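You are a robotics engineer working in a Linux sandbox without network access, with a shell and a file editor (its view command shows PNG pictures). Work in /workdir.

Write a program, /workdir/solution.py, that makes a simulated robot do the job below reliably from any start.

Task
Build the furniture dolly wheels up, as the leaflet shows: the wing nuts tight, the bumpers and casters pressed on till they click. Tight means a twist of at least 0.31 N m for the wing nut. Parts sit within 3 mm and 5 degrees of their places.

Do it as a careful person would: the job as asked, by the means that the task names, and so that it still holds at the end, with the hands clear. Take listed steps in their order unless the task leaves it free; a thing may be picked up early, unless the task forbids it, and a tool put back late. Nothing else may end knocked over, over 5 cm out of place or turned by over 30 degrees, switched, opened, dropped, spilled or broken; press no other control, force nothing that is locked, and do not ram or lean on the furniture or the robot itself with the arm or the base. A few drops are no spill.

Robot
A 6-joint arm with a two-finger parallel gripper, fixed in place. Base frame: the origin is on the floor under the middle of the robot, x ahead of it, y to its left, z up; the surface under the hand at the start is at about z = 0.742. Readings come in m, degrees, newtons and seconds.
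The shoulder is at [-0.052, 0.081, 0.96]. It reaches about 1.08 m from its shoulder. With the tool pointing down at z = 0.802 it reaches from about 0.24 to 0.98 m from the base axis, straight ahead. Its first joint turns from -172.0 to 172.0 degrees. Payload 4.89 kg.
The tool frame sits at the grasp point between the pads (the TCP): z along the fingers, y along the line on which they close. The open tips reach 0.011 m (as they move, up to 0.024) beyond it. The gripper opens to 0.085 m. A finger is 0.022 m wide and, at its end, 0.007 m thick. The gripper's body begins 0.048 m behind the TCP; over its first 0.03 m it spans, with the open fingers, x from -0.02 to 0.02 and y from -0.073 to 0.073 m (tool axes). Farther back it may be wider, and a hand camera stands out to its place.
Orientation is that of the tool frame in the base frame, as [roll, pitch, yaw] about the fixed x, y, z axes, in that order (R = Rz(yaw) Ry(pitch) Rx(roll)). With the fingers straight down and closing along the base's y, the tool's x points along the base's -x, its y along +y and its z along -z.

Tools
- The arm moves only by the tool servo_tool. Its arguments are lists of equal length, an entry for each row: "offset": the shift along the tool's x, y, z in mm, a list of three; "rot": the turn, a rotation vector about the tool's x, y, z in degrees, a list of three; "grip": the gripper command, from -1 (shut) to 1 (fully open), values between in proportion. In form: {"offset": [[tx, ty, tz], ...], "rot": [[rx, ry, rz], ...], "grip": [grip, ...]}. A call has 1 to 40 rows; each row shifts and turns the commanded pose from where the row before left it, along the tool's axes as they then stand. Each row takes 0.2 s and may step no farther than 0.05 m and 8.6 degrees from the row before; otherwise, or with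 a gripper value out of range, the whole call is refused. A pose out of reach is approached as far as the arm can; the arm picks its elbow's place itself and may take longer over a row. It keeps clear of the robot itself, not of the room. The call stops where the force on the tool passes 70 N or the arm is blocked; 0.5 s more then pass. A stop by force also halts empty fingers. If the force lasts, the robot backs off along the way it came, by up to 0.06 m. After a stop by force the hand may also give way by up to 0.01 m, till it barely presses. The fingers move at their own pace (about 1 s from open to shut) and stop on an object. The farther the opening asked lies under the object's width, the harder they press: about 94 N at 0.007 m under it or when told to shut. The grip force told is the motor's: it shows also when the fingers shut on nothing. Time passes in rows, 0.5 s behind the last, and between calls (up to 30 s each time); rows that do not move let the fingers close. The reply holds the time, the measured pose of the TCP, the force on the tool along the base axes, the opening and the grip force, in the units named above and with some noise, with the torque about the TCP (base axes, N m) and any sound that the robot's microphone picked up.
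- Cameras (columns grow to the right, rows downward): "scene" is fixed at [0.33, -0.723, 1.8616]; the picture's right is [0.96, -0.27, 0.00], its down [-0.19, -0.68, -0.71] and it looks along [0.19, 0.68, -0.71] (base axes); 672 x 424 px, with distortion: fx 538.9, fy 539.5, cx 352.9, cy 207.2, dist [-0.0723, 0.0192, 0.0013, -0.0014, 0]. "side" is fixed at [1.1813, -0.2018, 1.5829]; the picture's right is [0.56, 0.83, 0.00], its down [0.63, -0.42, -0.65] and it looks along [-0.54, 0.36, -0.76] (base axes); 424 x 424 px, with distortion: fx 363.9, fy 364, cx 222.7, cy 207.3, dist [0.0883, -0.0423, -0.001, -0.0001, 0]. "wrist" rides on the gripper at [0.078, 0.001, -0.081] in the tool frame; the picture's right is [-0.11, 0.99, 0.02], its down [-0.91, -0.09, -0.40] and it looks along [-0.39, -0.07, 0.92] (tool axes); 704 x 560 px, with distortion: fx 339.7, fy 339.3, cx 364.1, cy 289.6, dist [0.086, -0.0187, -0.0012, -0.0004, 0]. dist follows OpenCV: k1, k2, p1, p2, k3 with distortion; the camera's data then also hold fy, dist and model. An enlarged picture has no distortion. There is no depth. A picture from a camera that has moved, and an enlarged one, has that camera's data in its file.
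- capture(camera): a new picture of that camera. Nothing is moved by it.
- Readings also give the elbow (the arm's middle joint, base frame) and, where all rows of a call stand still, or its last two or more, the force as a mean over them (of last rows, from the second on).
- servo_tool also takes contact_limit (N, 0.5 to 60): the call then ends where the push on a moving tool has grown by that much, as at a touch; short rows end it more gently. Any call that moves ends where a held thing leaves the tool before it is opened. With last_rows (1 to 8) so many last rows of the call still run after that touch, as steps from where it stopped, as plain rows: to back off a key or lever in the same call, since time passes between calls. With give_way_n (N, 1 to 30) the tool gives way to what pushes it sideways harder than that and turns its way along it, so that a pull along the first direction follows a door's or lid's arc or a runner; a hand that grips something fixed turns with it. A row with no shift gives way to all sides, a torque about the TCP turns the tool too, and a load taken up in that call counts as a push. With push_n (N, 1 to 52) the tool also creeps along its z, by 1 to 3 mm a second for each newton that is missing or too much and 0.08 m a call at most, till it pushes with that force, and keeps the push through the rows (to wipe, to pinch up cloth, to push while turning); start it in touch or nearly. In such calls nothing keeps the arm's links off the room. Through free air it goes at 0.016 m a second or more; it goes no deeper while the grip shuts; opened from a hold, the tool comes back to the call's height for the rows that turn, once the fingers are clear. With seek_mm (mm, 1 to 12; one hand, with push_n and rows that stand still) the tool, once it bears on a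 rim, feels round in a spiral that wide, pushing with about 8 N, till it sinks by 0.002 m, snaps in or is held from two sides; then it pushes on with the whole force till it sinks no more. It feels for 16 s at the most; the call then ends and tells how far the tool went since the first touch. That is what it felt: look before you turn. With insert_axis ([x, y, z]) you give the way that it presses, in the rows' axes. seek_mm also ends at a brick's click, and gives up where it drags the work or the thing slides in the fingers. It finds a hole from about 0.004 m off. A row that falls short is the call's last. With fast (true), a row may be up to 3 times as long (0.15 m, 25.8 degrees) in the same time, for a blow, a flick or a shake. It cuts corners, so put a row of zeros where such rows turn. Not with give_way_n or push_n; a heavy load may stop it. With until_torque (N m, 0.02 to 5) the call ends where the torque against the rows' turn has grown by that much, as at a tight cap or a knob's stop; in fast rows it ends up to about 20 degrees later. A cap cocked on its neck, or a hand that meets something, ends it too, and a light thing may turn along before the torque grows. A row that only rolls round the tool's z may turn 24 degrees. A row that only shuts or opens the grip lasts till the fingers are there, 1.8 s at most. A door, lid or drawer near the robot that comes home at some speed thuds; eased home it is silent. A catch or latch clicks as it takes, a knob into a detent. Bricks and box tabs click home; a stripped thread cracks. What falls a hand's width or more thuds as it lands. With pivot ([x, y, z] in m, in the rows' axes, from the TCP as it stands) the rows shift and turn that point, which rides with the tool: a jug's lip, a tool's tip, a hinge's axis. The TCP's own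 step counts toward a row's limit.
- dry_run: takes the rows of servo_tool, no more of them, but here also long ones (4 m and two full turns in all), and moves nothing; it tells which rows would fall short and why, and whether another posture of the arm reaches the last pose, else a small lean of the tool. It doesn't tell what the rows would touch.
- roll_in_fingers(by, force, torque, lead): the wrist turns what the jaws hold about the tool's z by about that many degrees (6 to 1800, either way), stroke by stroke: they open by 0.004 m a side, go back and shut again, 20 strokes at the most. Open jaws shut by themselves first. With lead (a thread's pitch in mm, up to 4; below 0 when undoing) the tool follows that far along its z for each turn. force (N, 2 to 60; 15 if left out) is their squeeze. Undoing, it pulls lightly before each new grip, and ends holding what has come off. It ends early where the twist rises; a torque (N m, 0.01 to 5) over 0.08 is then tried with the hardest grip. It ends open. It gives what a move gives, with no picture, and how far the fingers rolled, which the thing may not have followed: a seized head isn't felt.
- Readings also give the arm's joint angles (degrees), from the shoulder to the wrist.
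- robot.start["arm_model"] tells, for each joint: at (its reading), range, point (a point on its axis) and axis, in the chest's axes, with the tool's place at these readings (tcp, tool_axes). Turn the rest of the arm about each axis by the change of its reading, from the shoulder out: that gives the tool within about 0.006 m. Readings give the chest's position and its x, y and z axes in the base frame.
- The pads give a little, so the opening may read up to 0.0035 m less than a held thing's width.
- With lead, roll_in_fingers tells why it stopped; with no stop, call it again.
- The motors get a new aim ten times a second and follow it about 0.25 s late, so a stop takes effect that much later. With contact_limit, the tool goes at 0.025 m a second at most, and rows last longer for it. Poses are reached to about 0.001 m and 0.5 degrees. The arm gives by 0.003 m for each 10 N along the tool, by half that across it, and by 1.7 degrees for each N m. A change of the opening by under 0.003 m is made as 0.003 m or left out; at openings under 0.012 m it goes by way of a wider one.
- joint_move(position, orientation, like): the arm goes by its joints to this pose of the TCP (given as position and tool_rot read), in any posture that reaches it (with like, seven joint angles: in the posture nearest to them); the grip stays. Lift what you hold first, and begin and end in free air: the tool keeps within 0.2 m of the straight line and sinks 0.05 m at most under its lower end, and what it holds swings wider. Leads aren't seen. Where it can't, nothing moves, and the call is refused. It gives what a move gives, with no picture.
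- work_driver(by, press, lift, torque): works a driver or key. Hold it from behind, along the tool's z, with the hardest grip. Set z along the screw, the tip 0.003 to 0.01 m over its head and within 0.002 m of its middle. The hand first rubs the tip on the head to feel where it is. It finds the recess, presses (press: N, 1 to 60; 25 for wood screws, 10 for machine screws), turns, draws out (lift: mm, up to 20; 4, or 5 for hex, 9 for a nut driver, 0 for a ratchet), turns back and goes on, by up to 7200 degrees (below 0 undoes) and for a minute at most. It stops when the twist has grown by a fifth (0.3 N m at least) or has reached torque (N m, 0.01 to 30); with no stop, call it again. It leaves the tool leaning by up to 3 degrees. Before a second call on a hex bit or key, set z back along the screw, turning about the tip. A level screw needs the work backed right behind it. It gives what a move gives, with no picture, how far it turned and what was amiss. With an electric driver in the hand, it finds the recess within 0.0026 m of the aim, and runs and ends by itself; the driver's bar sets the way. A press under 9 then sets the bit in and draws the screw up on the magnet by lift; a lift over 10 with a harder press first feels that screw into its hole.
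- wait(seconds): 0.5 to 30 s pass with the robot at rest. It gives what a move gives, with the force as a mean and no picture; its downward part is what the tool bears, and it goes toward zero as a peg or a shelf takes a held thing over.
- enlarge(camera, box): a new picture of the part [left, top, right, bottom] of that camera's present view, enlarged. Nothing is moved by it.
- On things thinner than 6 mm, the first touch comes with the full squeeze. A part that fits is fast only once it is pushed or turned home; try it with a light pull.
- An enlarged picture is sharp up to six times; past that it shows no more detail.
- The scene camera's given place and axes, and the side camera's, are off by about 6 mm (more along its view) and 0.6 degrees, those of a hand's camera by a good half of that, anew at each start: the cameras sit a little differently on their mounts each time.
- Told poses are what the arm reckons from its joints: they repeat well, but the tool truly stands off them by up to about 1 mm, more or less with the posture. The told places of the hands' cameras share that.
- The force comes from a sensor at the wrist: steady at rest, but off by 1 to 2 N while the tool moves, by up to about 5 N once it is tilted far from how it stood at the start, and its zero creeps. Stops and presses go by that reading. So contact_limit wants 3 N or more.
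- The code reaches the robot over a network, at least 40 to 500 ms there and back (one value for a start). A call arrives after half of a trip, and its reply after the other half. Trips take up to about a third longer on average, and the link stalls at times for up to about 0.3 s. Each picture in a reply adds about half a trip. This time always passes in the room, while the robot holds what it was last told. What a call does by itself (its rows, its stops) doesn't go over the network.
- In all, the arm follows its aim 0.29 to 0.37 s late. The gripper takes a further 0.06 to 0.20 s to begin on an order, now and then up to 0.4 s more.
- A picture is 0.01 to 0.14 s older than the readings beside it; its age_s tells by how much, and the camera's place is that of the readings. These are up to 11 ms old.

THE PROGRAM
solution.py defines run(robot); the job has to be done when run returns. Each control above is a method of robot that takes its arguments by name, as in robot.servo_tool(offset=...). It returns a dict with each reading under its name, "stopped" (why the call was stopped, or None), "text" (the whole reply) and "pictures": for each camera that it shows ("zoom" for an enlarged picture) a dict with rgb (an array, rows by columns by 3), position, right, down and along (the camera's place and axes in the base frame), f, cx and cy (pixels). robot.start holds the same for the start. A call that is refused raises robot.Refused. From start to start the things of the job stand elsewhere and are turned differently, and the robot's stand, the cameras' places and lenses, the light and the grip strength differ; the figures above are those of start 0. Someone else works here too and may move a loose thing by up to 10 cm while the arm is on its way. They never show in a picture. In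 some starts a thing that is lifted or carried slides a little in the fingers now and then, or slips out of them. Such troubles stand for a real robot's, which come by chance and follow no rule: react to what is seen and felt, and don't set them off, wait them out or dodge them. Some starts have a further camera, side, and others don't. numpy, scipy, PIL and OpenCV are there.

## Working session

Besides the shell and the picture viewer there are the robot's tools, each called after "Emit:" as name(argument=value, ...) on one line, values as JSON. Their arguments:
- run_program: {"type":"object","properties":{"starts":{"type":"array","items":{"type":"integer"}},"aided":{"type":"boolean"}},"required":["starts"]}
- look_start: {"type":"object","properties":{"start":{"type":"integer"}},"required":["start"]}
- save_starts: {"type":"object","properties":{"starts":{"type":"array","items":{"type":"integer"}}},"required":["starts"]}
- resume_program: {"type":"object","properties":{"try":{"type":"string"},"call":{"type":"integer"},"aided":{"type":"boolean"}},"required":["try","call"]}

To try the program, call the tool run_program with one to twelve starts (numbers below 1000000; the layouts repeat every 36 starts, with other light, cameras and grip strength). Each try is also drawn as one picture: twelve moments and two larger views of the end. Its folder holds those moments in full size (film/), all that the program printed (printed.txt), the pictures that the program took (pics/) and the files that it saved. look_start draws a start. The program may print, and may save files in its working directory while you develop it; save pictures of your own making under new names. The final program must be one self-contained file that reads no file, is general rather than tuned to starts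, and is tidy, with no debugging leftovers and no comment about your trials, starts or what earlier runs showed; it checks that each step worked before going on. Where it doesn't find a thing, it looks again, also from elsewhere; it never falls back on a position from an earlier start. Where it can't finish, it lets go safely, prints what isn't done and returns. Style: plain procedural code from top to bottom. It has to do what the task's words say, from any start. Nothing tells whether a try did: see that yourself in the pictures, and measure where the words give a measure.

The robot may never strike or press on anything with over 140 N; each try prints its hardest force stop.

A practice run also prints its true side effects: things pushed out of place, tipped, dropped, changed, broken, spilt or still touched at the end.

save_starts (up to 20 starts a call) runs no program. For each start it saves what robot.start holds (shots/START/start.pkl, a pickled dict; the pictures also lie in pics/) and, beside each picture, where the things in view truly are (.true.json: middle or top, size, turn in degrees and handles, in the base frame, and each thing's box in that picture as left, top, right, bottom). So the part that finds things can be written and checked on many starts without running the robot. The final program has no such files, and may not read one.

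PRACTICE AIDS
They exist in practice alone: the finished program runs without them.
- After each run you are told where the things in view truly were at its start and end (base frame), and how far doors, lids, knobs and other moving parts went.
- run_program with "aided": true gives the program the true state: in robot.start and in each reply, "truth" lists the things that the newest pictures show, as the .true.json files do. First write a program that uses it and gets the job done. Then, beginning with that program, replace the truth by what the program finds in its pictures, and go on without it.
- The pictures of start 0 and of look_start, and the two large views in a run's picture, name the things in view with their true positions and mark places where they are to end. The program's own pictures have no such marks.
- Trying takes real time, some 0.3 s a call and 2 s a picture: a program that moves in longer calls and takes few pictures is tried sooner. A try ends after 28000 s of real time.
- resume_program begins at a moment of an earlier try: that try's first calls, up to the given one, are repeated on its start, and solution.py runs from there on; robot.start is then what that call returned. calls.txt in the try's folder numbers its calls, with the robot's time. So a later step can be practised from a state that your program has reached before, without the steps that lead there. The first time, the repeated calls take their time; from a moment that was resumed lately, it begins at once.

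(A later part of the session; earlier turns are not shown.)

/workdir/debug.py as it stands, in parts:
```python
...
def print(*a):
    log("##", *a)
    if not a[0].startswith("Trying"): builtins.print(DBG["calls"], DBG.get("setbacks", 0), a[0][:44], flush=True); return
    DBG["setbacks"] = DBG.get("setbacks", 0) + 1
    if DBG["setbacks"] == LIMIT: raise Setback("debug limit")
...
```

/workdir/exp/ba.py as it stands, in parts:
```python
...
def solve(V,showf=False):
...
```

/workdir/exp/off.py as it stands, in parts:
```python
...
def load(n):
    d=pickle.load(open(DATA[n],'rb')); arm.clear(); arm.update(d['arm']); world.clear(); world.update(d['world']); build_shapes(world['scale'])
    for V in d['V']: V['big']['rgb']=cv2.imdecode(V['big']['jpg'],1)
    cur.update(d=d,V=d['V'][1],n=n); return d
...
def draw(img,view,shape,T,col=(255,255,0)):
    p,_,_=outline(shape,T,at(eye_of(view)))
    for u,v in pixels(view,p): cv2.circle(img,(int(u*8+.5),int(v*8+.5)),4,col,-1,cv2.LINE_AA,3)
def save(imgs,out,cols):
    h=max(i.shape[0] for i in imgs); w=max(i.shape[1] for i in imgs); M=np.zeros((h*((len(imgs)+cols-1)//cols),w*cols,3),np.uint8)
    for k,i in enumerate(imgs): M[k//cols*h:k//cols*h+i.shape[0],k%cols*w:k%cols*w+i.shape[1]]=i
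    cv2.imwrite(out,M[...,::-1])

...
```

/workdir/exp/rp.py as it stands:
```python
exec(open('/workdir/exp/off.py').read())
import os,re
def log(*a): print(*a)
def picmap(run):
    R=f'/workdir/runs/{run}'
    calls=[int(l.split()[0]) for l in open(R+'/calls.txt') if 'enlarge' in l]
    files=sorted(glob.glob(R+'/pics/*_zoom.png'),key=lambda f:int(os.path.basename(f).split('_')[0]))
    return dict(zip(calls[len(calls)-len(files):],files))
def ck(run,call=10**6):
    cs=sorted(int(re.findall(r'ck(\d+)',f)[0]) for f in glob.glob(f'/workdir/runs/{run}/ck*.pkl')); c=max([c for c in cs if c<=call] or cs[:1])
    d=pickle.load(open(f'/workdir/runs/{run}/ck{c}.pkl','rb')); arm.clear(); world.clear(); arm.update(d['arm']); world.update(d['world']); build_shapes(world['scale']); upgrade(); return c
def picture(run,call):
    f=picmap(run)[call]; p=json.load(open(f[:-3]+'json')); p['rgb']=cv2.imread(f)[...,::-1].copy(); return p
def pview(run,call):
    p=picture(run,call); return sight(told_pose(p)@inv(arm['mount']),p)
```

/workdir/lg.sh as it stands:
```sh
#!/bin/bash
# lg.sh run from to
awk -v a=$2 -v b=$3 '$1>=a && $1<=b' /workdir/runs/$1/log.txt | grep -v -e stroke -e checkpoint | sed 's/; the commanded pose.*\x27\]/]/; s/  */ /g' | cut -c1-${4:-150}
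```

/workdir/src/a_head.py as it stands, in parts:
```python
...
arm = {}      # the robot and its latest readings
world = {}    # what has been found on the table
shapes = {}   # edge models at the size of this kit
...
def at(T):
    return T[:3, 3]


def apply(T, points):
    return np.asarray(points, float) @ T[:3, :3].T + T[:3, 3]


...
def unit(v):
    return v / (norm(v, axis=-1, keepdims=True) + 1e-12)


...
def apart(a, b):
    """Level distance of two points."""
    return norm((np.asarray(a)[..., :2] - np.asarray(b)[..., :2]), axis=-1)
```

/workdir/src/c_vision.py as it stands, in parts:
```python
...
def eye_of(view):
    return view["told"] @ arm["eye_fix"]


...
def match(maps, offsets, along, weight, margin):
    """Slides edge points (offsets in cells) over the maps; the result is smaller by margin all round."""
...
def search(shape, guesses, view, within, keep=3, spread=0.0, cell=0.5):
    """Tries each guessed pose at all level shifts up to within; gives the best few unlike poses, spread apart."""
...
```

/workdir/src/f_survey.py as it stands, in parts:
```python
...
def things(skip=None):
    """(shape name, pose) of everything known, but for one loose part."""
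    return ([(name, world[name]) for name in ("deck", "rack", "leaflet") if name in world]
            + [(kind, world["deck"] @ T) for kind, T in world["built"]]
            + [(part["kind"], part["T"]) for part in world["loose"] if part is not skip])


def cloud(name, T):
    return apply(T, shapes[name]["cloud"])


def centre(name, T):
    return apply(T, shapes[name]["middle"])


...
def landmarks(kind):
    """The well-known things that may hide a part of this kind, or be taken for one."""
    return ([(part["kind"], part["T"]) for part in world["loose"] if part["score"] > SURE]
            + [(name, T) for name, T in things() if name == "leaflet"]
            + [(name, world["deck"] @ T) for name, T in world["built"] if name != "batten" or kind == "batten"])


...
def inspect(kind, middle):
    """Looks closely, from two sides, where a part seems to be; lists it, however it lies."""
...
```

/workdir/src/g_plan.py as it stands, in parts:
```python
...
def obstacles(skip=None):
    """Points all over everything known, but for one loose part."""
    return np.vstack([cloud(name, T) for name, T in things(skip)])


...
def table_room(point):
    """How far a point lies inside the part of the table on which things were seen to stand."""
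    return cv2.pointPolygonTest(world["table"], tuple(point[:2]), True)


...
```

View /workdir/v/a.png

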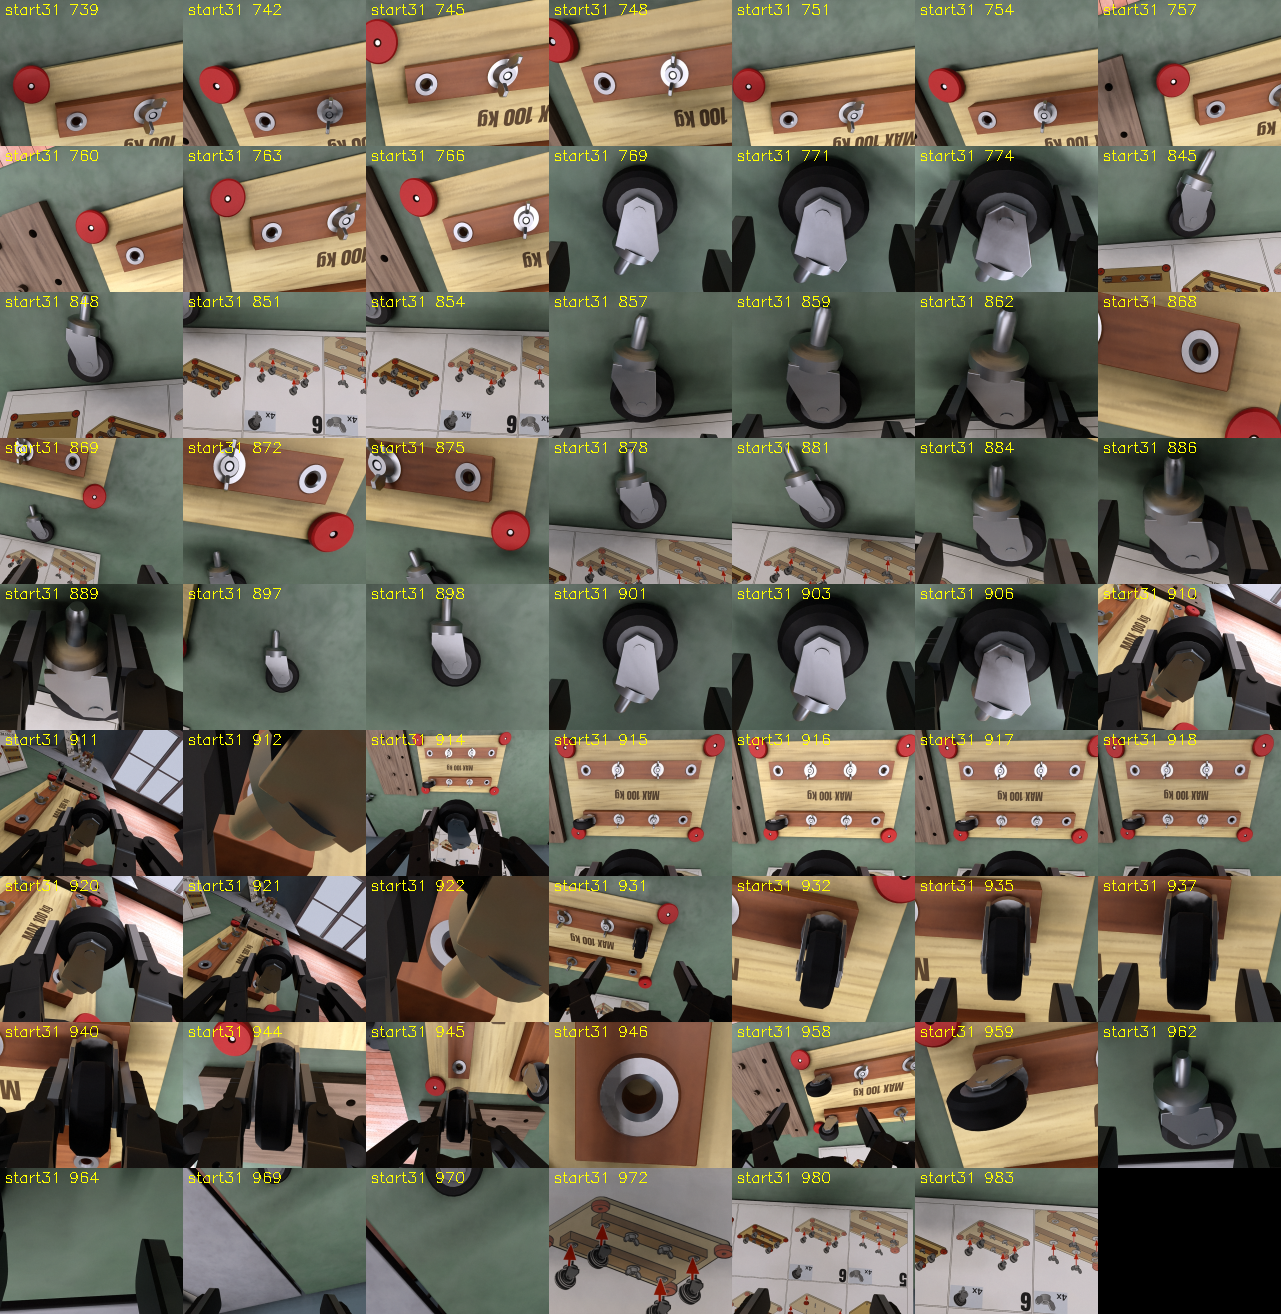

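```bash
cd /workdir && ./lg.sh 056_start31 704 790 230; awk '$1>=958 && $1<=1010' runs/055_start31/calls.txt | awk '{printf "%s:%s:%s ", $1,int($2),substr($4,1,1)}' | fold -w 220; cat > exp/t31.py <<'E'
exec(open('/workdir/exp/rp.py').read())
np.set_printoptions(precision=1,suppress=True)
print(ck('056_start31',715))
print(world['table'].reshape(-1,2)[::4].round().tolist())
print('leaflet',at(world['leaflet']), 'deck',at(world['deck']))
for c in (715,720,731,736,962,964,969,970,972,980):
    v=pview('055_start31',c); print(c, at(v['tool']), v['tool'][:3,2], v['f'])
for p in world['loose']: print(p['kind'],centre(p['kind'],p['T']),p['score'], table_room(at(p['T'])), apply(inv(world['bench']),at(p['T'])))
E
python3 exp/t31.py
```

```text
715 1098s ! ['stopped in row 9: the torque grew by the amount asked] [642.7 260.4 802.6] [0.3 0.2 0. ]
716 1099s ! ['stopped in row 2: the held thing left the tool] [642.7 260.2 802.7] [ 0.2 -1. 0. ]
716 1099s ## Trying again: the arm was stopped on its way.
721 1107s check deck [-0.1 0.1 -0.1] [ 0.1 -0.1 -0. ] 0.97
722 1107s on seat nut [-0.1 0.3 0.6] [ 0.3 0.1 18.2] 0.96
727 1116s ! ['stopped in row 3: the torque grew by the amount asked] [642.4 260.5 802.4] [ 0. -0.3 0.3]
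728 1116s ! ['stopped in row 3: the held thing left the tool] [642.3 260.5 802.3] [ 0.2 -0.3 -0.2]
728 1116s ## Trying again: the arm was stopped on its way.
733 1125s check deck [-0. 0.1 -0.2] [ 0.1 -0.1 -0. ] 0.95
734 1125s on seat nut [-0.1 0.3 0.5] [0.2 0.2 9.8] 0.94
739 1137s ! ['stopped in row 3: the torque grew by the amount asked] [643.1 260.4 802.9] [ 0. -0.5 0.7]
742 1141s tighten 0 -146.69 [-0.2 0.1 0. ] [-3.7 -1.1 16.1] 0.29 16.1
743 1142s tighten 3 -144.65 [-0.2 0.2 0. ] [-3.3 -1.9 16. ] 0.81 16.5
744 1144s tighten 6 -141.92 [-0.2 0.2 0. ] [-3.8 -2.2 15.5] 1.02 16.5
750 1154s check deck [ 0.1 -0.4 -0.2] [ 0. -0.1 -0.1] 0.97
751 1154s on seat nut [-0.2 0.2 0.5] [ 0. -0.2 173. ] 0.97
751 1154s plan caster [ 187. -161. 16.] 48.59 11.32 0.72 [ -9. -0. 3. -49.] [ 49. -90. -71. -10.]
754 1158s confirm caster [0.1 0.4 0.5] [ 0.7 -0.2 0.1] 0.91
756 1159s confirm caster [ 0.1 -0. 0. ] [ 0. -0. -0.] 0.92
758 1164s gripped caster 48.0 48.59 57.4 [ 0. -0.3 0.6]
759 1164s in hand [-0. 0. 0.2] [ 0. -0.3 0.4] [-0.4 -0.3 0.4] [-0.3 0.2 -0. ] 0.94
762 1172s check grip [0.3 0. 0.1] [ 0. 0.1 -0. ] 0.94 48.0 -12.32
763 1172s check deck [-1. 0.6 -0.6] [-0.1 -0. 0. ] 0.91
764 1172s marks [[-0.2, 0.2, -0.0, 0.64]]
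766 1176s tip in [-0. 0.6 18.1] [-1.7 -0.8 3.1]
767 1178s righted [ 0.2 -0.1 18.2] [-2.1 -0.6 10.2]
768 1179s slid on [ 0.3 0.1 18.2] 20.41 4.0 [-2.3 -1.5 4.4]
770 1186s slid on [-0.1 -0.1 2.2] 20.41 4.0 [-1.5 -1.1 2.6]
775 1194s check deck [ 0.9 -0.1 0.2] [ 0.1 -0.1 -0.1] 0.85
776 1194s on seat caster [-0.4 -0. 1.1] [-0.2 0.3 0.5] 0.92
776 1194s found caster [-124.6 -60.6 43.8] 1.0 1.0
776 1194s plan caster [-125. -61. 44.] 27.21 25.54 0.04 [28. -0. -0. -3.] [ 9. 0. 0. 69.]
779 1198s confirm caster [-0.1 0.3 0. ] [0.1 0.3 0.4] 0.92
781 1199s confirm caster [-0.2 -0.2 0. ] [ 0. -0. -0.3] 0.91
783 1204s gripped caster 27.3 27.21 59.4 [0.6 0.5 0.6]
784 1204s in hand [ 0.1 -0. 0. ] [-0.4 0. -0.1] [-0.1 -0. 0.5] [ 0.3 -0.4 0. ] 0.91
788 1211s check grip [-0.5 0.1 4. ] [-0.2 -0.8 -0.2] 0.93 27.3 0
789 1211s check deck [0.1 0.1 0.9] [ 0.1 -0.1 0.1] 0.98
790 1211s marks [[0.0, -0.5, 0.0, 0.96]]
958:1612:e 959:1612:e 960:1616:s 961:1618:s 962:1618:e 963:1619:s 964:1619:e 965:1621:s 966:1624:s 967:1626:s 968:1628:s 969:1628:e 970:1628:e 971:1636:s 972:1637:e 973:1639:s 974:1643:s 975:1645:s 976:1646:s 977:1650:s 
978:1652:s 979:1653:s 980:1653:e 981:1671:s 982:1672:s 983:1673:e 984:1673:s 985:1675:s 986:1675:e 987:1699:s 988:1700:s 989:1701:e 990:1701:s 991:1703:s 992:1703:e 993:1731:s 994:1732:s 995:1732:e 996:1734:s 997:1734:e 
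998:1735:s 999:1736:s 1000:1738:s 1001:1738:e 1002:1755:s 1003:1756:s 1004:1756:e 1005:1757:s 1006:1759:s 1007:1759:e 1008:1788:s 1009:1788:e 1010:1790:s 664
[[1234.0, 416.0], [1031.0, 768.0], [725.0, 807.0], [257.0, 756.0], [250.0, 751.0], [245.0, 739.0], [324.0, 540.0], [578.0, 44.0], [1097.0, -69.0], [1103.0, -66.0], [1109.0, -61.0], [1112.0, -54.0]]
leaflet [885.3 460.8 732.1] deck [671.5 330.9 732.1]
715 [596.8  54.6 828.9] [ 0.  0. -1.] 1057.8
720 [596.5  58.8 759.6] [ 0.   0.1 -1. ] 908.2
731 [666.9 107.9 952.4] [ 0. -0. -1.] 1677.0
736 [666.9 107.9 952.4] [ 0. -0. -1.] 561.4
962 [1023.3   -3.2  827.3] [ 0.4 -0.2 -0.9] 1325.4
964 [1038.6  -10.5  791.1] [ 0.4 -0.2 -0.9] 1474.6
969 [1036.7  -43.5  950.9] [ 0.4 -0.  -0.9] 560.2
970 [1036.8  -43.5  950.7] [ 0.4 -0.  -0.9] 962.2
972 [852.  501.2 903.3] [ 0.2  0.1 -1. ] 1811.8
980 [823.3 486.9 950.4] [ 0.4  0.2 -0.9] 560.1
caster [1089.4  -46.3  746.3] 0.868965622610099 57.215181762369355 [498.  156.9  15.6]
caster [596.8  58.9 746.3] 0.9535285539425498 62.71034451573547 [ 186.6 -161.9   15.6]
caster [900.7 366.4 746.3] 0.8833259609326392 344.4344178665092 [ 76.5 176.1  15.6]
caster [354.5 702.1 746.3] 0.9323764554029947 60.157317011516234 [-456.7 -121.6   15.9]
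nut [885.1 -99.1 742.8] 0.9666169614103158 35.59915226188466 [478.6 -30.4  -0. ]
```

```bash
cd /workdir && cat > exp/slips.py <<'E'
exec(open('/workdir/exp/rp.py').read())
np.set_printoptions(precision=0,suppress=True)
num=lambda s:np.array([float(x) for x in re.findall(r'-?\d+\.?\d*',s)])
runs=0;withs=0
for f in sorted(glob.glob('/workdir/runs/0[2-5]*_start*/log.txt')):
    run=f.split('/')[3]; L=open(f).read().split('\n')
    if not L[0].split()[0].isdigit() or int(L[0].split()[0])>30: continue
    cks=glob.glob(f'/workdir/runs/{run}/ck*.pkl')
    if not cks: continue
    runs+=1; W=None
    for i,l in enumerate(L):
        m=re.search(r'the (\w+) slipped out',l)
        if not m: continue
        if W is None: W=pickle.load(open(cks[0],'rb'))['world']; withs+=1
        kind=m.group(1)
        prev=[x for x in L[max(0,i-2):i] if '!' in x]
        if not prev: print(run,kind,'?'); continue
        p=num(re.findall(r'\[[-\d\. ]+\]',prev[-1])[0]); p=apply(inv(W['deck']),p)
        g=[x for x in L[:i] if 'in hand' in x][-1]; dt=int(l.split()[1][:-1])-int(g.split()[1][:-1])
        pl=[x for x in L[:i] if ' plan ' in x][-1]; src=num(re.findall(r'\[[-\d\. ]+\]',pl)[0])
        nx=[x for x in L[i:i+60] if 'found '+kind in x and float(x.split()[-1])>0.78]
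        q=num(re.findall(r'\[[-\d\. ]+\]',nx[0])[0]) if nx else None
        print(run,kind,'dt',dt,'from',src,'at',p,'to',q, None if q is None else int(apart(p,q)))
print(runs,withs)
E
python3 exp/slips.py
```

```text
021_start1 caster dt 2 from [271. -61.  24.] at [275. -62. 108.] to [-295.  -11.   16.] 572
021_start12 batten dt 4 from [-252.   52.    0.] at [-229.   47.  166.] to [-288.   58.   21.] 59
021_start12 caster dt 3 from [-136.  -66.   48.] at [-136.  -60.  132.] to [-136.  -66.   48.] 5
021_start14 washer dt 3 from [347. 111.  22.] at [166.  16.  90.] to [240.  55.  26.] 82
021_start3 batten dt 2 from [-251.  -32.    0.] at [-250.  -32.   50.] to [-262.  -30.    0.] 12
021_start3 batten dt 4 from [-375.   17.    0.] at [-263.    8.  167.] to [-334.   17.   -0.] 72
021_start3 batten dt 3 from [-335.   17.   -0.] at [-334.   18.   50.] to [-334.   18.    0.] 0
021_start3 nut dt 4 from [ 499. -150.   -0.] at [ 337. -115.  110.] to [ 425. -135.    8.] 90
021_start6 bumper dt 3 from [-346.   -8.   -0.] at [-331.   -3.  106.] to [-329.   -1.   -0.] 2
021_start6 batten dt 1 from [-250.  -10.   -0.] at [-250.   -9.   50.] to [-239.   -8.   -0.] 10
021_start9 caster dt 5 from [-330.  -28.   17.] at [-251.  -55.  129.] to [-377.  -10.   17.] 134
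027_start3 batten dt 6 from [-376.   17.   -0.] at [  1. -10. 166.] to [-5. -9. 19.] 6
027_start3 washer dt 2 from [38. 46. 44.] at [33. 39. 91.] to [40. 46. 44.] 9
027_start3 nut dt 4 from [ 499. -152.   -0.] at [ 445. -138.  111.] to [ 499. -149.   -0.] 55
027_start3 caster dt 2 from [137. 211.  18.] at [180. 199.  51.] to [144. 214.  17.] 38
027_start3 caster dt 2 from [510. 151.  17.] at [504. 148.  56.] to [511. 150.  18.] 6
027_start3 caster dt 2 from [-283.  -70.   17.] at [-302.  -30.   51.] to [-282.  -65.   17.] 41
031_start0 washer ?
031_start0 washer ?
031_start0 washer ?
031_start0 washer ?
031_start4 washer ?
031_start4 washer ?
031_start4 washer ?
031_start4 washer ?
031_start4 washer ?
031_start4 washer ?
031_start4 washer dt 1 from [318. -17.   8.] at [325. -18.  55.] to [315. -17.   8.] 10
031_start4 washer dt 1 from [315. -17.   8.] at [318. -17.  55.] to [316. -17.   8.] 2
031_start4 washer ?
031_start4 washer ?
031_start4 washer ?
031_start4 washer dt 2 from [327. -14.   8.] at [335. -15.  54.] to None None
031_start7 washer dt 1 from [50. 18. 17.] at [50. 16. 65.] to [50. 18. 17.] 1
031_start7 washer ?
031_start7 washer ?
031_start7 washer ?
031_start7 washer ?
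031_start7 washer ?
031_start7 washer ?
031_start7 washer ?
031_start7 washer ?
031_start7 washer ?
031_start7 washer dt 1 from [44. 19. 17.] at [44. 16. 64.] to [44. 19. 17.] 2
031_start7 washer dt 1 from [42. 19. 17.] at [42. 16. 64.] to [41. 19. 17.] 4
031_start7 washer dt 1 from [41. 19. 17.] at [41. 12. 66.] to None None
039_start1 caster dt 3 from [-130.  -63.   46.] at [-131.  -59.  132.] to [-130.  -61.   54.] 1
039_start18 nut dt 1 from [391. -21.  17.] at [386. -44.  41.] to [397. -11.  17.] 35
039_start18 caster dt 7 from [185. 202.  16.] at [-46.  61. 151.] to None None
039_start19 washer dt 2 from [-271.   91.   -0.] at [-270.   83.   28.] to [-335.  114.   -0.] 71
039_start4 bumper dt 6 from [-510. -164.   -0.] at [155. 124. 107.] to [122. 130.  24.] 32
043_start37 caster dt 8 from [302. 252.  16.] at [-298.   27.   73.] to [-322.   84.   17.] 61
043_start43 nut dt 3 from [391. 233.  -0.] at [339. 204. 103.] to [381. 245.   0.] 59
043_start54 bumper dt 5 from [-274. -110.    0.] at [ 26.  51. 106.] to [-61.   5.  17.] 99
044_start79 batten dt 4 from [-341. -142.   -0.] at [-340. -142.  158.] to [-338. -141.    0.] 2
052_start145 bumper dt 1 from [-397.  152.   -0.] at [-397.  153.   46.] to [-397.  153.    0.] 0
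052_start162 nut dt 5 from [452. -82.  -0.] at [274. -21. 105.] to [358. -29.  16.] 84
052_start162 caster dt 5 from [529. 159.  16.] at [372. 134. 183.] to [271. 122.  16.] 102
052_start162 caster dt 4 from [271. 121.  16.] at [286. 158. 177.] to [272. 223.  16.] 65
052_start252 bumper dt 7 from [-446.   83.   -0.] at [186. -89. 108.] to [284. 184.  -0.] 290
056_start31 caster dt 5 from [ 77. 176.  16.] at [-259.   19.   66.] to [-242.  -11.   15.] 34
056_start33 bumper dt 7 from [-516.  -75.   -0.] at [209. -93. 104.] to [155. -91.  20.] 54
62 23
```

```bash
cd /workdir && for f in runs/*/log.txt; do grep -H -B4 -A6 " dragged " $f | grep -E "plan|dragged|found" | cut -c6-150 | sed 's/  */ /g; s/.log.txt//'; done | head -50
```

```text
041_start7-830 1293s found caster [218.7 13.6 15.1] -0.04 0.95
041_start7-830 1293s plan caster [219. 14. 15.] None True
041_start7-830 1293s plan caster [219. 14. 15.] [-46. -38.6 0. ] False
041_start7:837 1313s dragged [-44.7 -38.1 -2.5] [-46. -38.6 0. ] [1.1 1. 6.5]
041_start7-845 1318s found caster [221. -45.1 15. ] -0.03 0.95
041_start7-845 1318s plan caster [ 83. -194. 15.] 46.17 11.17 2.5 [ 48. -1. -1. 149.] [ 85. -90. -55. -25.]
042_start7:429 541s dragged [24.6 17.2 0.2] [24.4 17.5 0. ] [-0.9 -1.5 5.2]
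042_start7-435 546s found washer [302.9 239. -0. ] 1.0 1.0
042_start7:442 560s dragged [-24. -17.4 0.2] [-24.4 -17.5 0. ] [0.4 0.1 0.5]
042_start7-447 566s found washer [300.5 209.5 0. ] 1.0 1.0
042_start7:454 580s dragged [24.4 17.6 -0.1] [24.4 17.5 0. ] [-1.4 -0.7 4.3]
042_start7-460 585s found washer [303.1 238.2 -0. ] 1.0 1.0
042_start7:467 600s dragged [-25.3 -17.8 0.1] [-24.4 -17.5 0. ] [1.2 1.5 2.3]
042_start7-472 606s found washer [300.8 208.5 0. ] 1.0 1.0
042_start7:479 620s dragged [24.8 17.5 -0.1] [24.4 17.5 0. ] [-1.3 -0.8 3.8]
042_start7-485 625s found washer [303.2 236.5 -0. ] 1.0 1.0
042_start7:492 639s dragged [-23.2 -17.9 0.2] [-24.4 -17.5 0. ] [0.7 1.1 4.2]
042_start7-497 645s found washer [301.4 207.3 0. ] 1.0 1.0
```

```bash
cd /workdir && cat src/c_vision.py | sed -n '/^def exposure/,/^def /p;/^def agreement/,/^def /p;/^def outline/,/^def /p' ; cat > exp/ph.py <<'E'
exec(open('/workdir/exp/rp.py').read())
np.set_printoptions(precision=1,suppress=True)
def stats(kind,T):
    points = cloud(kind, T); out=[]
    for depth in (0,3):
        sunk = np.zeros(len(points), bool)
        for name, P in things():
            local = apply(inv(P), points)
            for faces in shapes[name]["planes"]:
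                sunk |= (local @ faces[:, :3].T - faces[:, 3]).max(1) < -depth
        out.append(round(sunk.mean(),2))
    return out, round(points[:, 2].min() - world["level"],1), round(KDTree(obstacles()).query(points)[0].min(),1)
ck('056_start31',800); arm['gap']=85; arm['held']=None
M=picmap('055_start31'); cs=sorted(M)
pairs=[(a,b) for a,b in zip(cs,cs[1:]) if b-a==3 and 845<=a<1130 and abs(picture('055_start31',a)['f']-picture('055_start31',b)['f'])<400]
ims=[]
def peer(*a): pass
for a,b in pairs:
    V=[pview('055_start31',c) for c in (a,b)]
    if not 100<norm(at(V[0]['tool'])-at(V[1]['tool']))<170: continue
    rays=[(at(eye_of(v)),eye_of(v)[:3,:3]@unit(np.r_[(v['size']/2-v['centre'])/v['f'],1])) for v in V]
    A=sum(np.eye(3)-np.outer(d,d) for o,d in rays); middle=np.linalg.solve(A,sum((np.eye(3)-np.outer(d,d))@o for o,d in rays))
    it=iter(V); look=lambda *a:next(it)
    world['loose']=[]; _l=log; log=lambda *a:None; inspect('caster',middle); log=_l
    L=world['loose']; world['loose']=[]
    print(a,b,middle,[(at(p['T']),p['askew'],round(p['score'],2),stats('caster',p['T'])) for p in L],flush=True)
    for p in L:
        im=V[0]['rgb'].copy(); draw(im,V[0],shapes['caster'],p['T']); ims.append(cv2.resize(im,None,fx=.45,fy=.45,interpolation=cv2.INTER_AREA))
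v=pview('055_start31',841); im=v['rgb'].copy(); draw(im,v,shapes['leaflet'],world['leaflet'],(255,0,255)); ims.append(cv2.resize(im,None,fx=.45,fy=.45,interpolation=cv2.INTER_AREA))
save(ims,'v/a.png',4)
E
time python3 exp/ph.py
```

```text
def outline(shape, T, eye):
    """Places, directions and weights of the edge points that show from eye."""
    local = apply(inv(T), eye)
    rays = local - shape["points"]
    left, right = (rays * shape["left"]).sum(1) > 0, (rays * shape["right"]).sum(1) > 0
    shown = np.flatnonzero(((left ^ right) | (shape["crease"] & left)) & (shape["weight"] > 0))
    shown = shown[~hidden(shape["planes"], shape["points"][shown], local)]
    return apply(T, shape["points"][shown]), shape["along"][shown] @ T[:3, :3].T, shape["weight"][shown]


def find_edges(shape, T, view, reach):
def agreement(shape, T, views):
    """The share of the shape's visible edges that the pictures bear out."""
    found = total = 0
    for view in views:
        pixel = norm(at(T) - at(eye_of(view))) / view["f"]
        tolerance = max(0.3 + min(shape["radius"], 100) / 150, 0.9 * pixel)
        points, _, way, weight, clearness = find_edges(shape, T, view, 2 * tolerance)
        borne_out = np.minimum(2 * clearness, 1) * (abs(way) < tolerance)
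        found += (weight * borne_out).sum()
        total += (weight * np.maximum(borne_out, 1 - 0.65 * washed_out(view, points))).sum()
    return found / max(total, 12)


def exposure(shape, T, view):
def exposure(shape, T, view):
    """1 if enough of a shape shows for its fit to be trusted, else less."""
    points = outline(shape, T, at(eye_of(view)))[0]
    return min(1.0, in_sight(view, points).sum() / (0.55 * len(points) + 1))


def robust_step(A, ways, weights, softness, slack, so_far):
845 848 [896.2 369.1 747.1] [(array([854.7, 350.7, 747.6]), True, np.float64(0.9), ([np.float64(0.0), np.float64(0.0)], np.float64(-0.2), np.float64(18.9)))]
851 854 [867.2 483.5 812.6] [(array([889.8, 521.1, 753.3]), True, np.float64(0.84), ([np.float64(0.52), np.float64(0.45)], np.float64(3.0), np.float64(0.9)))]
869 872 [712.2 540.2 634.1] []
872 875 [701.7 473.  745.7] []
878 881 [816.2 505.1 745.8] [(array([793.4, 465.6, 747.7]), False, np.float64(0.9), ([np.float64(0.0), np.float64(0.0)], np.float64(-0.1), np.float64(21.0)))]
881 884 [827.  505.  709.1] [(array([793.4, 465.8, 747.9]), False, np.float64(0.88), ([np.float64(0.0), np.float64(0.0)], np.float64(0.1), np.float64(20.9)))]
898 901 [579.8 656.4 757.5] [(array([567.1, 624.4, 747.9]), False, np.float64(0.95), ([np.float64(0.0), np.float64(0.0)], np.float64(0.0), np.float64(107.6)))]
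983 986 [859.1 517.1 800.9] [(array([873. , 560.5, 769.3]), True, np.float64(0.81), ([np.float64(0.57), np.float64(0.51)], np.float64(22.8), np.float64(0.8)))]
989 992 [906.8 443.8 821.1] [(array([946.5, 448.2, 773.3]), True, np.float64(0.82), ([np.float64(0.54), np.float64(0.49)], np.float64(22.9), np.float64(0.7)))]
1004 1007 [873.6 491.  801.1] [(array([891.2, 513.9, 752. ]), True, np.float64(0.82), ([np.float64(0.53), np.float64(0.46)], np.float64(1.2), np.float64(0.8)))]
1020 1023 [798.2 553.  830.2] []
1026 1029 [913.4 439.5 813.1] [(array([944.5, 451.1, 774.6]), True, np.float64(0.82), ([np.float64(0.53), np.float64(0.48)], np.float64(27.2), np.float64(1.4)))]
1042 1045 [868.3 498.4 808.9] [(array([883.5, 543.2, 757.6]), True, np.float64(0.84), ([np.float64(0.56), np.float64(0.5)], np.float64(7.2), np.float64(0.9)))]
1056 1059 [1032.   621.7  562.8] []
1059 1062 [906.1 446.  822.7] [(array([945.6, 451.9, 774.1]), True, np.float64(0.82), ([np.float64(0.55), np.float64(0.5)], np.float64(23.9), np.float64(1.6)))]
1076 1079 [865.6 516.6 798.8] [(array([890.9, 508.1, 751.5]), True, np.float64(0.81), ([np.float64(0.54), np.float64(0.46)], np.float64(0.2), np.float64(1.0)))]
1092 1095 [856.2 514.5 807.5] [(array([874. , 559.3, 769.5]), True, np.float64(0.82), ([np.float64(0.6), np.float64(0.54)], np.float64(20.8), np.float64(0.4)))]
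1105 1108 [862.8 513.4 802.1] [(array([892.1, 512.8, 753.3]), True, np.float64(0.82), ([np.float64(0.57), np.float64(0.51)], np.float64(4.3), np.float64(0.4)))]
1123 1126 [795.7 556.8 834. ] []
1129 1132 [861.3 521.2 803.4] [(array([876.4, 555.8, 768.9]), True, np.float64(0.82), ([np.float64(0.59), np.float64(0.53)], np.float64(20.8), np.float64(0.6)))]
real	6m2.033s
user	6m1.849s
sys	0m0.776s
```

View /workdir/v/a.png

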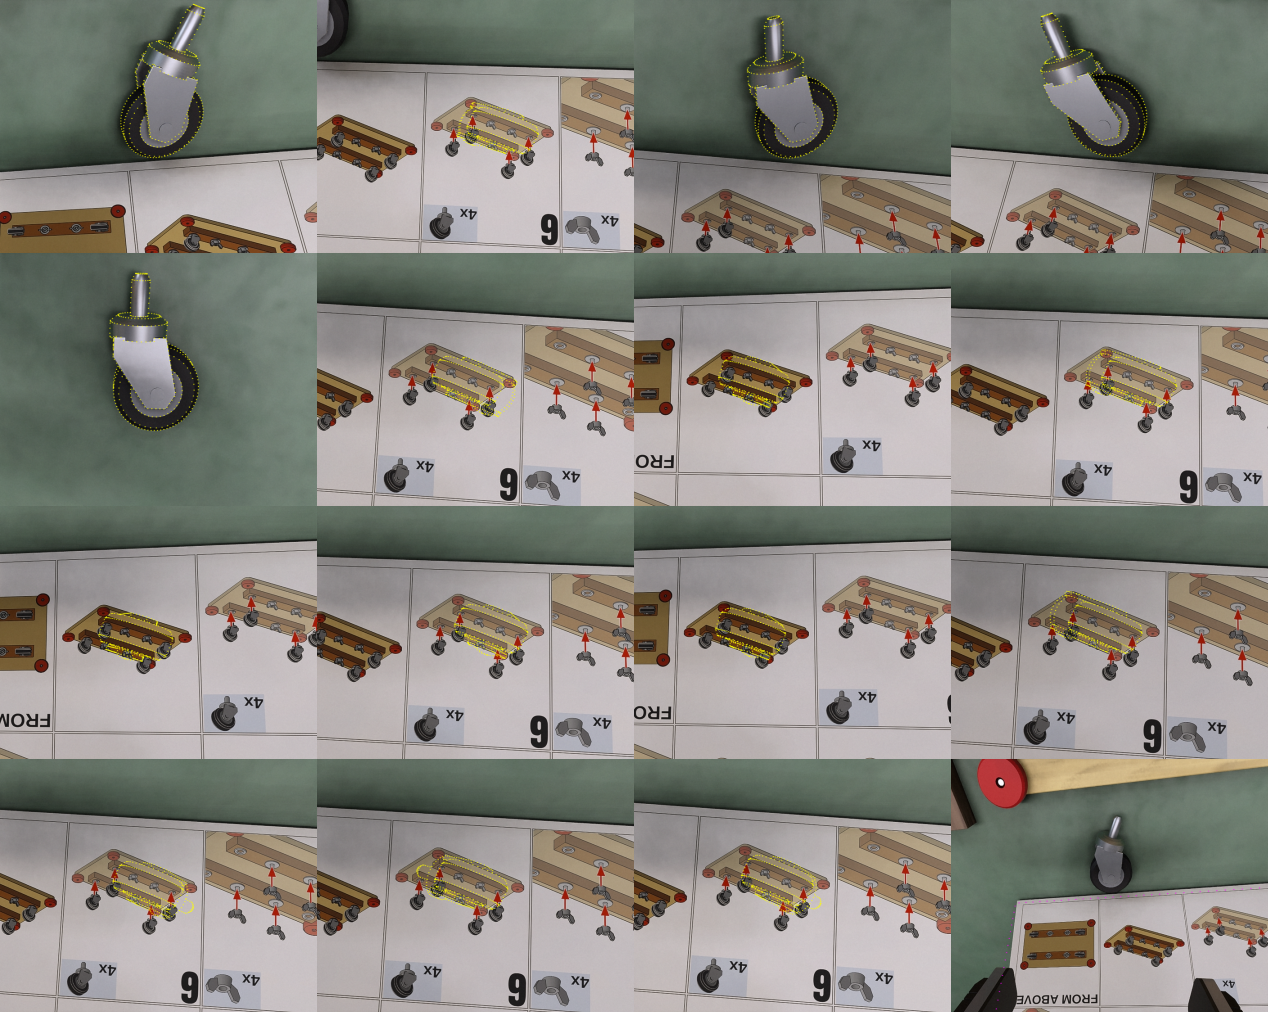

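```bash
cd /workdir && cat > exp/ph2.py <<'E'
exec(open('/workdir/exp/rp.py').read())
np.set_printoptions(precision=0,suppress=True)
def stats(kind,T):
    points = cloud(kind, T)[::5]
    gaps = points[:, 2] - world["level"]
    for name, P in [(n, P) for n, P in things() if n in ("deck", "rack")] + landmarks("batten"):
        if name==kind and norm(centre(kind,P)-centre(kind,T))<8 and kind!='batten': continue
        local = apply(inv(P), points)
        for faces in shapes[name]["planes"]:
            gaps = np.minimum(gaps, (local @ faces[:, :3].T - faces[:, 3]).max(1))
    return round(float(gaps.min()),1), round(float(np.mean(gaps<-3)),2)
out={}
for f in sorted(glob.glob('/workdir/runs/0[45]*_start*/log.txt')):
    run=f.split('/')[3]; L=open(f).read().split('\n')
    for i,l in enumerate(L):
        m=re.match(r'(\d+) \S+ inspect (\w+) \[.*?\] (\S+) (\w+) (\[\[.*\]\])',l)
        if not m or 'found' not in L[i+1]: continue
        kind=m.group(2); T=np.eye(4); T[:3]=eval(m.group(5)); T[:3,:3]=Rotation.from_matrix(T[:3,:3]).as_matrix()
        try: ck(run,int(m.group(1)))
        except Exception: continue
        world['loose']=[p for p in world['loose'] if p['kind']!=kind]
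        conf=[x.split()[-1] for x in L[i:i+14] if 'confirm '+kind in x][:2]
        out.setdefault(kind,[]).append((stats(kind,T)[::-1],m.group(3),conf,run[1:].replace('_start',':'),m.group(1)))
for k,v in out.items():
    v.sort(); print(k,len(v),'plain:',sum(1 for x in v if x[0][0]==0 and x[0][1]<3))
    for x in v:
        if x[0][0]>0 or x[0][1]>=3 or x[3]=='56:33': print('  ',*x)
E
time python3 exp/ph2.py
```

```text
caster 10 plain: 10
   (0.0, 0.5) 0.92 [] 56:33 176
nut 17 plain: 17
bumper 2 plain: 2
batten 19 plain: 2
   (0.0, -2.6) 0.94 [] 56:33 572
   (0.0, 3.7) 0.91 ['0.56', '0.46'] 52:122 433
   (0.0, 54.1) 0.83 ['0.7', '0.26'] 56:33 509
   (0.0, 99.6) 0.9 ['0.49'] 56:33 785
   (0.11, -9.6) 0.85 ['0.6', '0.72'] 56:33 737
   (0.11, -9.3) 0.86 ['0.61', '0.62'] 56:33 819
   (0.12, -9.5) 0.87 ['0.49', '0.6'] 56:33 716
   (0.13, -9.6) 0.87 ['0.62', '0.7'] 56:33 838
   (0.13, -9.5) 0.86 ['0.66', '0.64'] 56:33 758
   (0.14, -9.6) 0.87 ['0.36', '0.7'] 56:33 493
   (0.14, -9.5) 0.88 ['0.65', '0.67'] 56:33 882
   (0.15, -9.6) 0.83 ['0.62', '0.6'] 56:33 527
   (0.19, -10.7) 0.87 ['0.54', '0.48'] 56:33 385
   (0.19, -9.6) 0.91 ['0.13'] 56:33 415
   (0.19, -8.5) 0.9 ['0.76'] 56:33 624
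   (0.26, -9.6) 0.91 ['0.41'] 56:33 649
   (0.53, -25.0) 0.93 [] 56:33 430
   (0.56, -24.7) 0.93 [] 56:33 664
real	0m10.559s
user	0m10.614s
sys	0m0.120s
```

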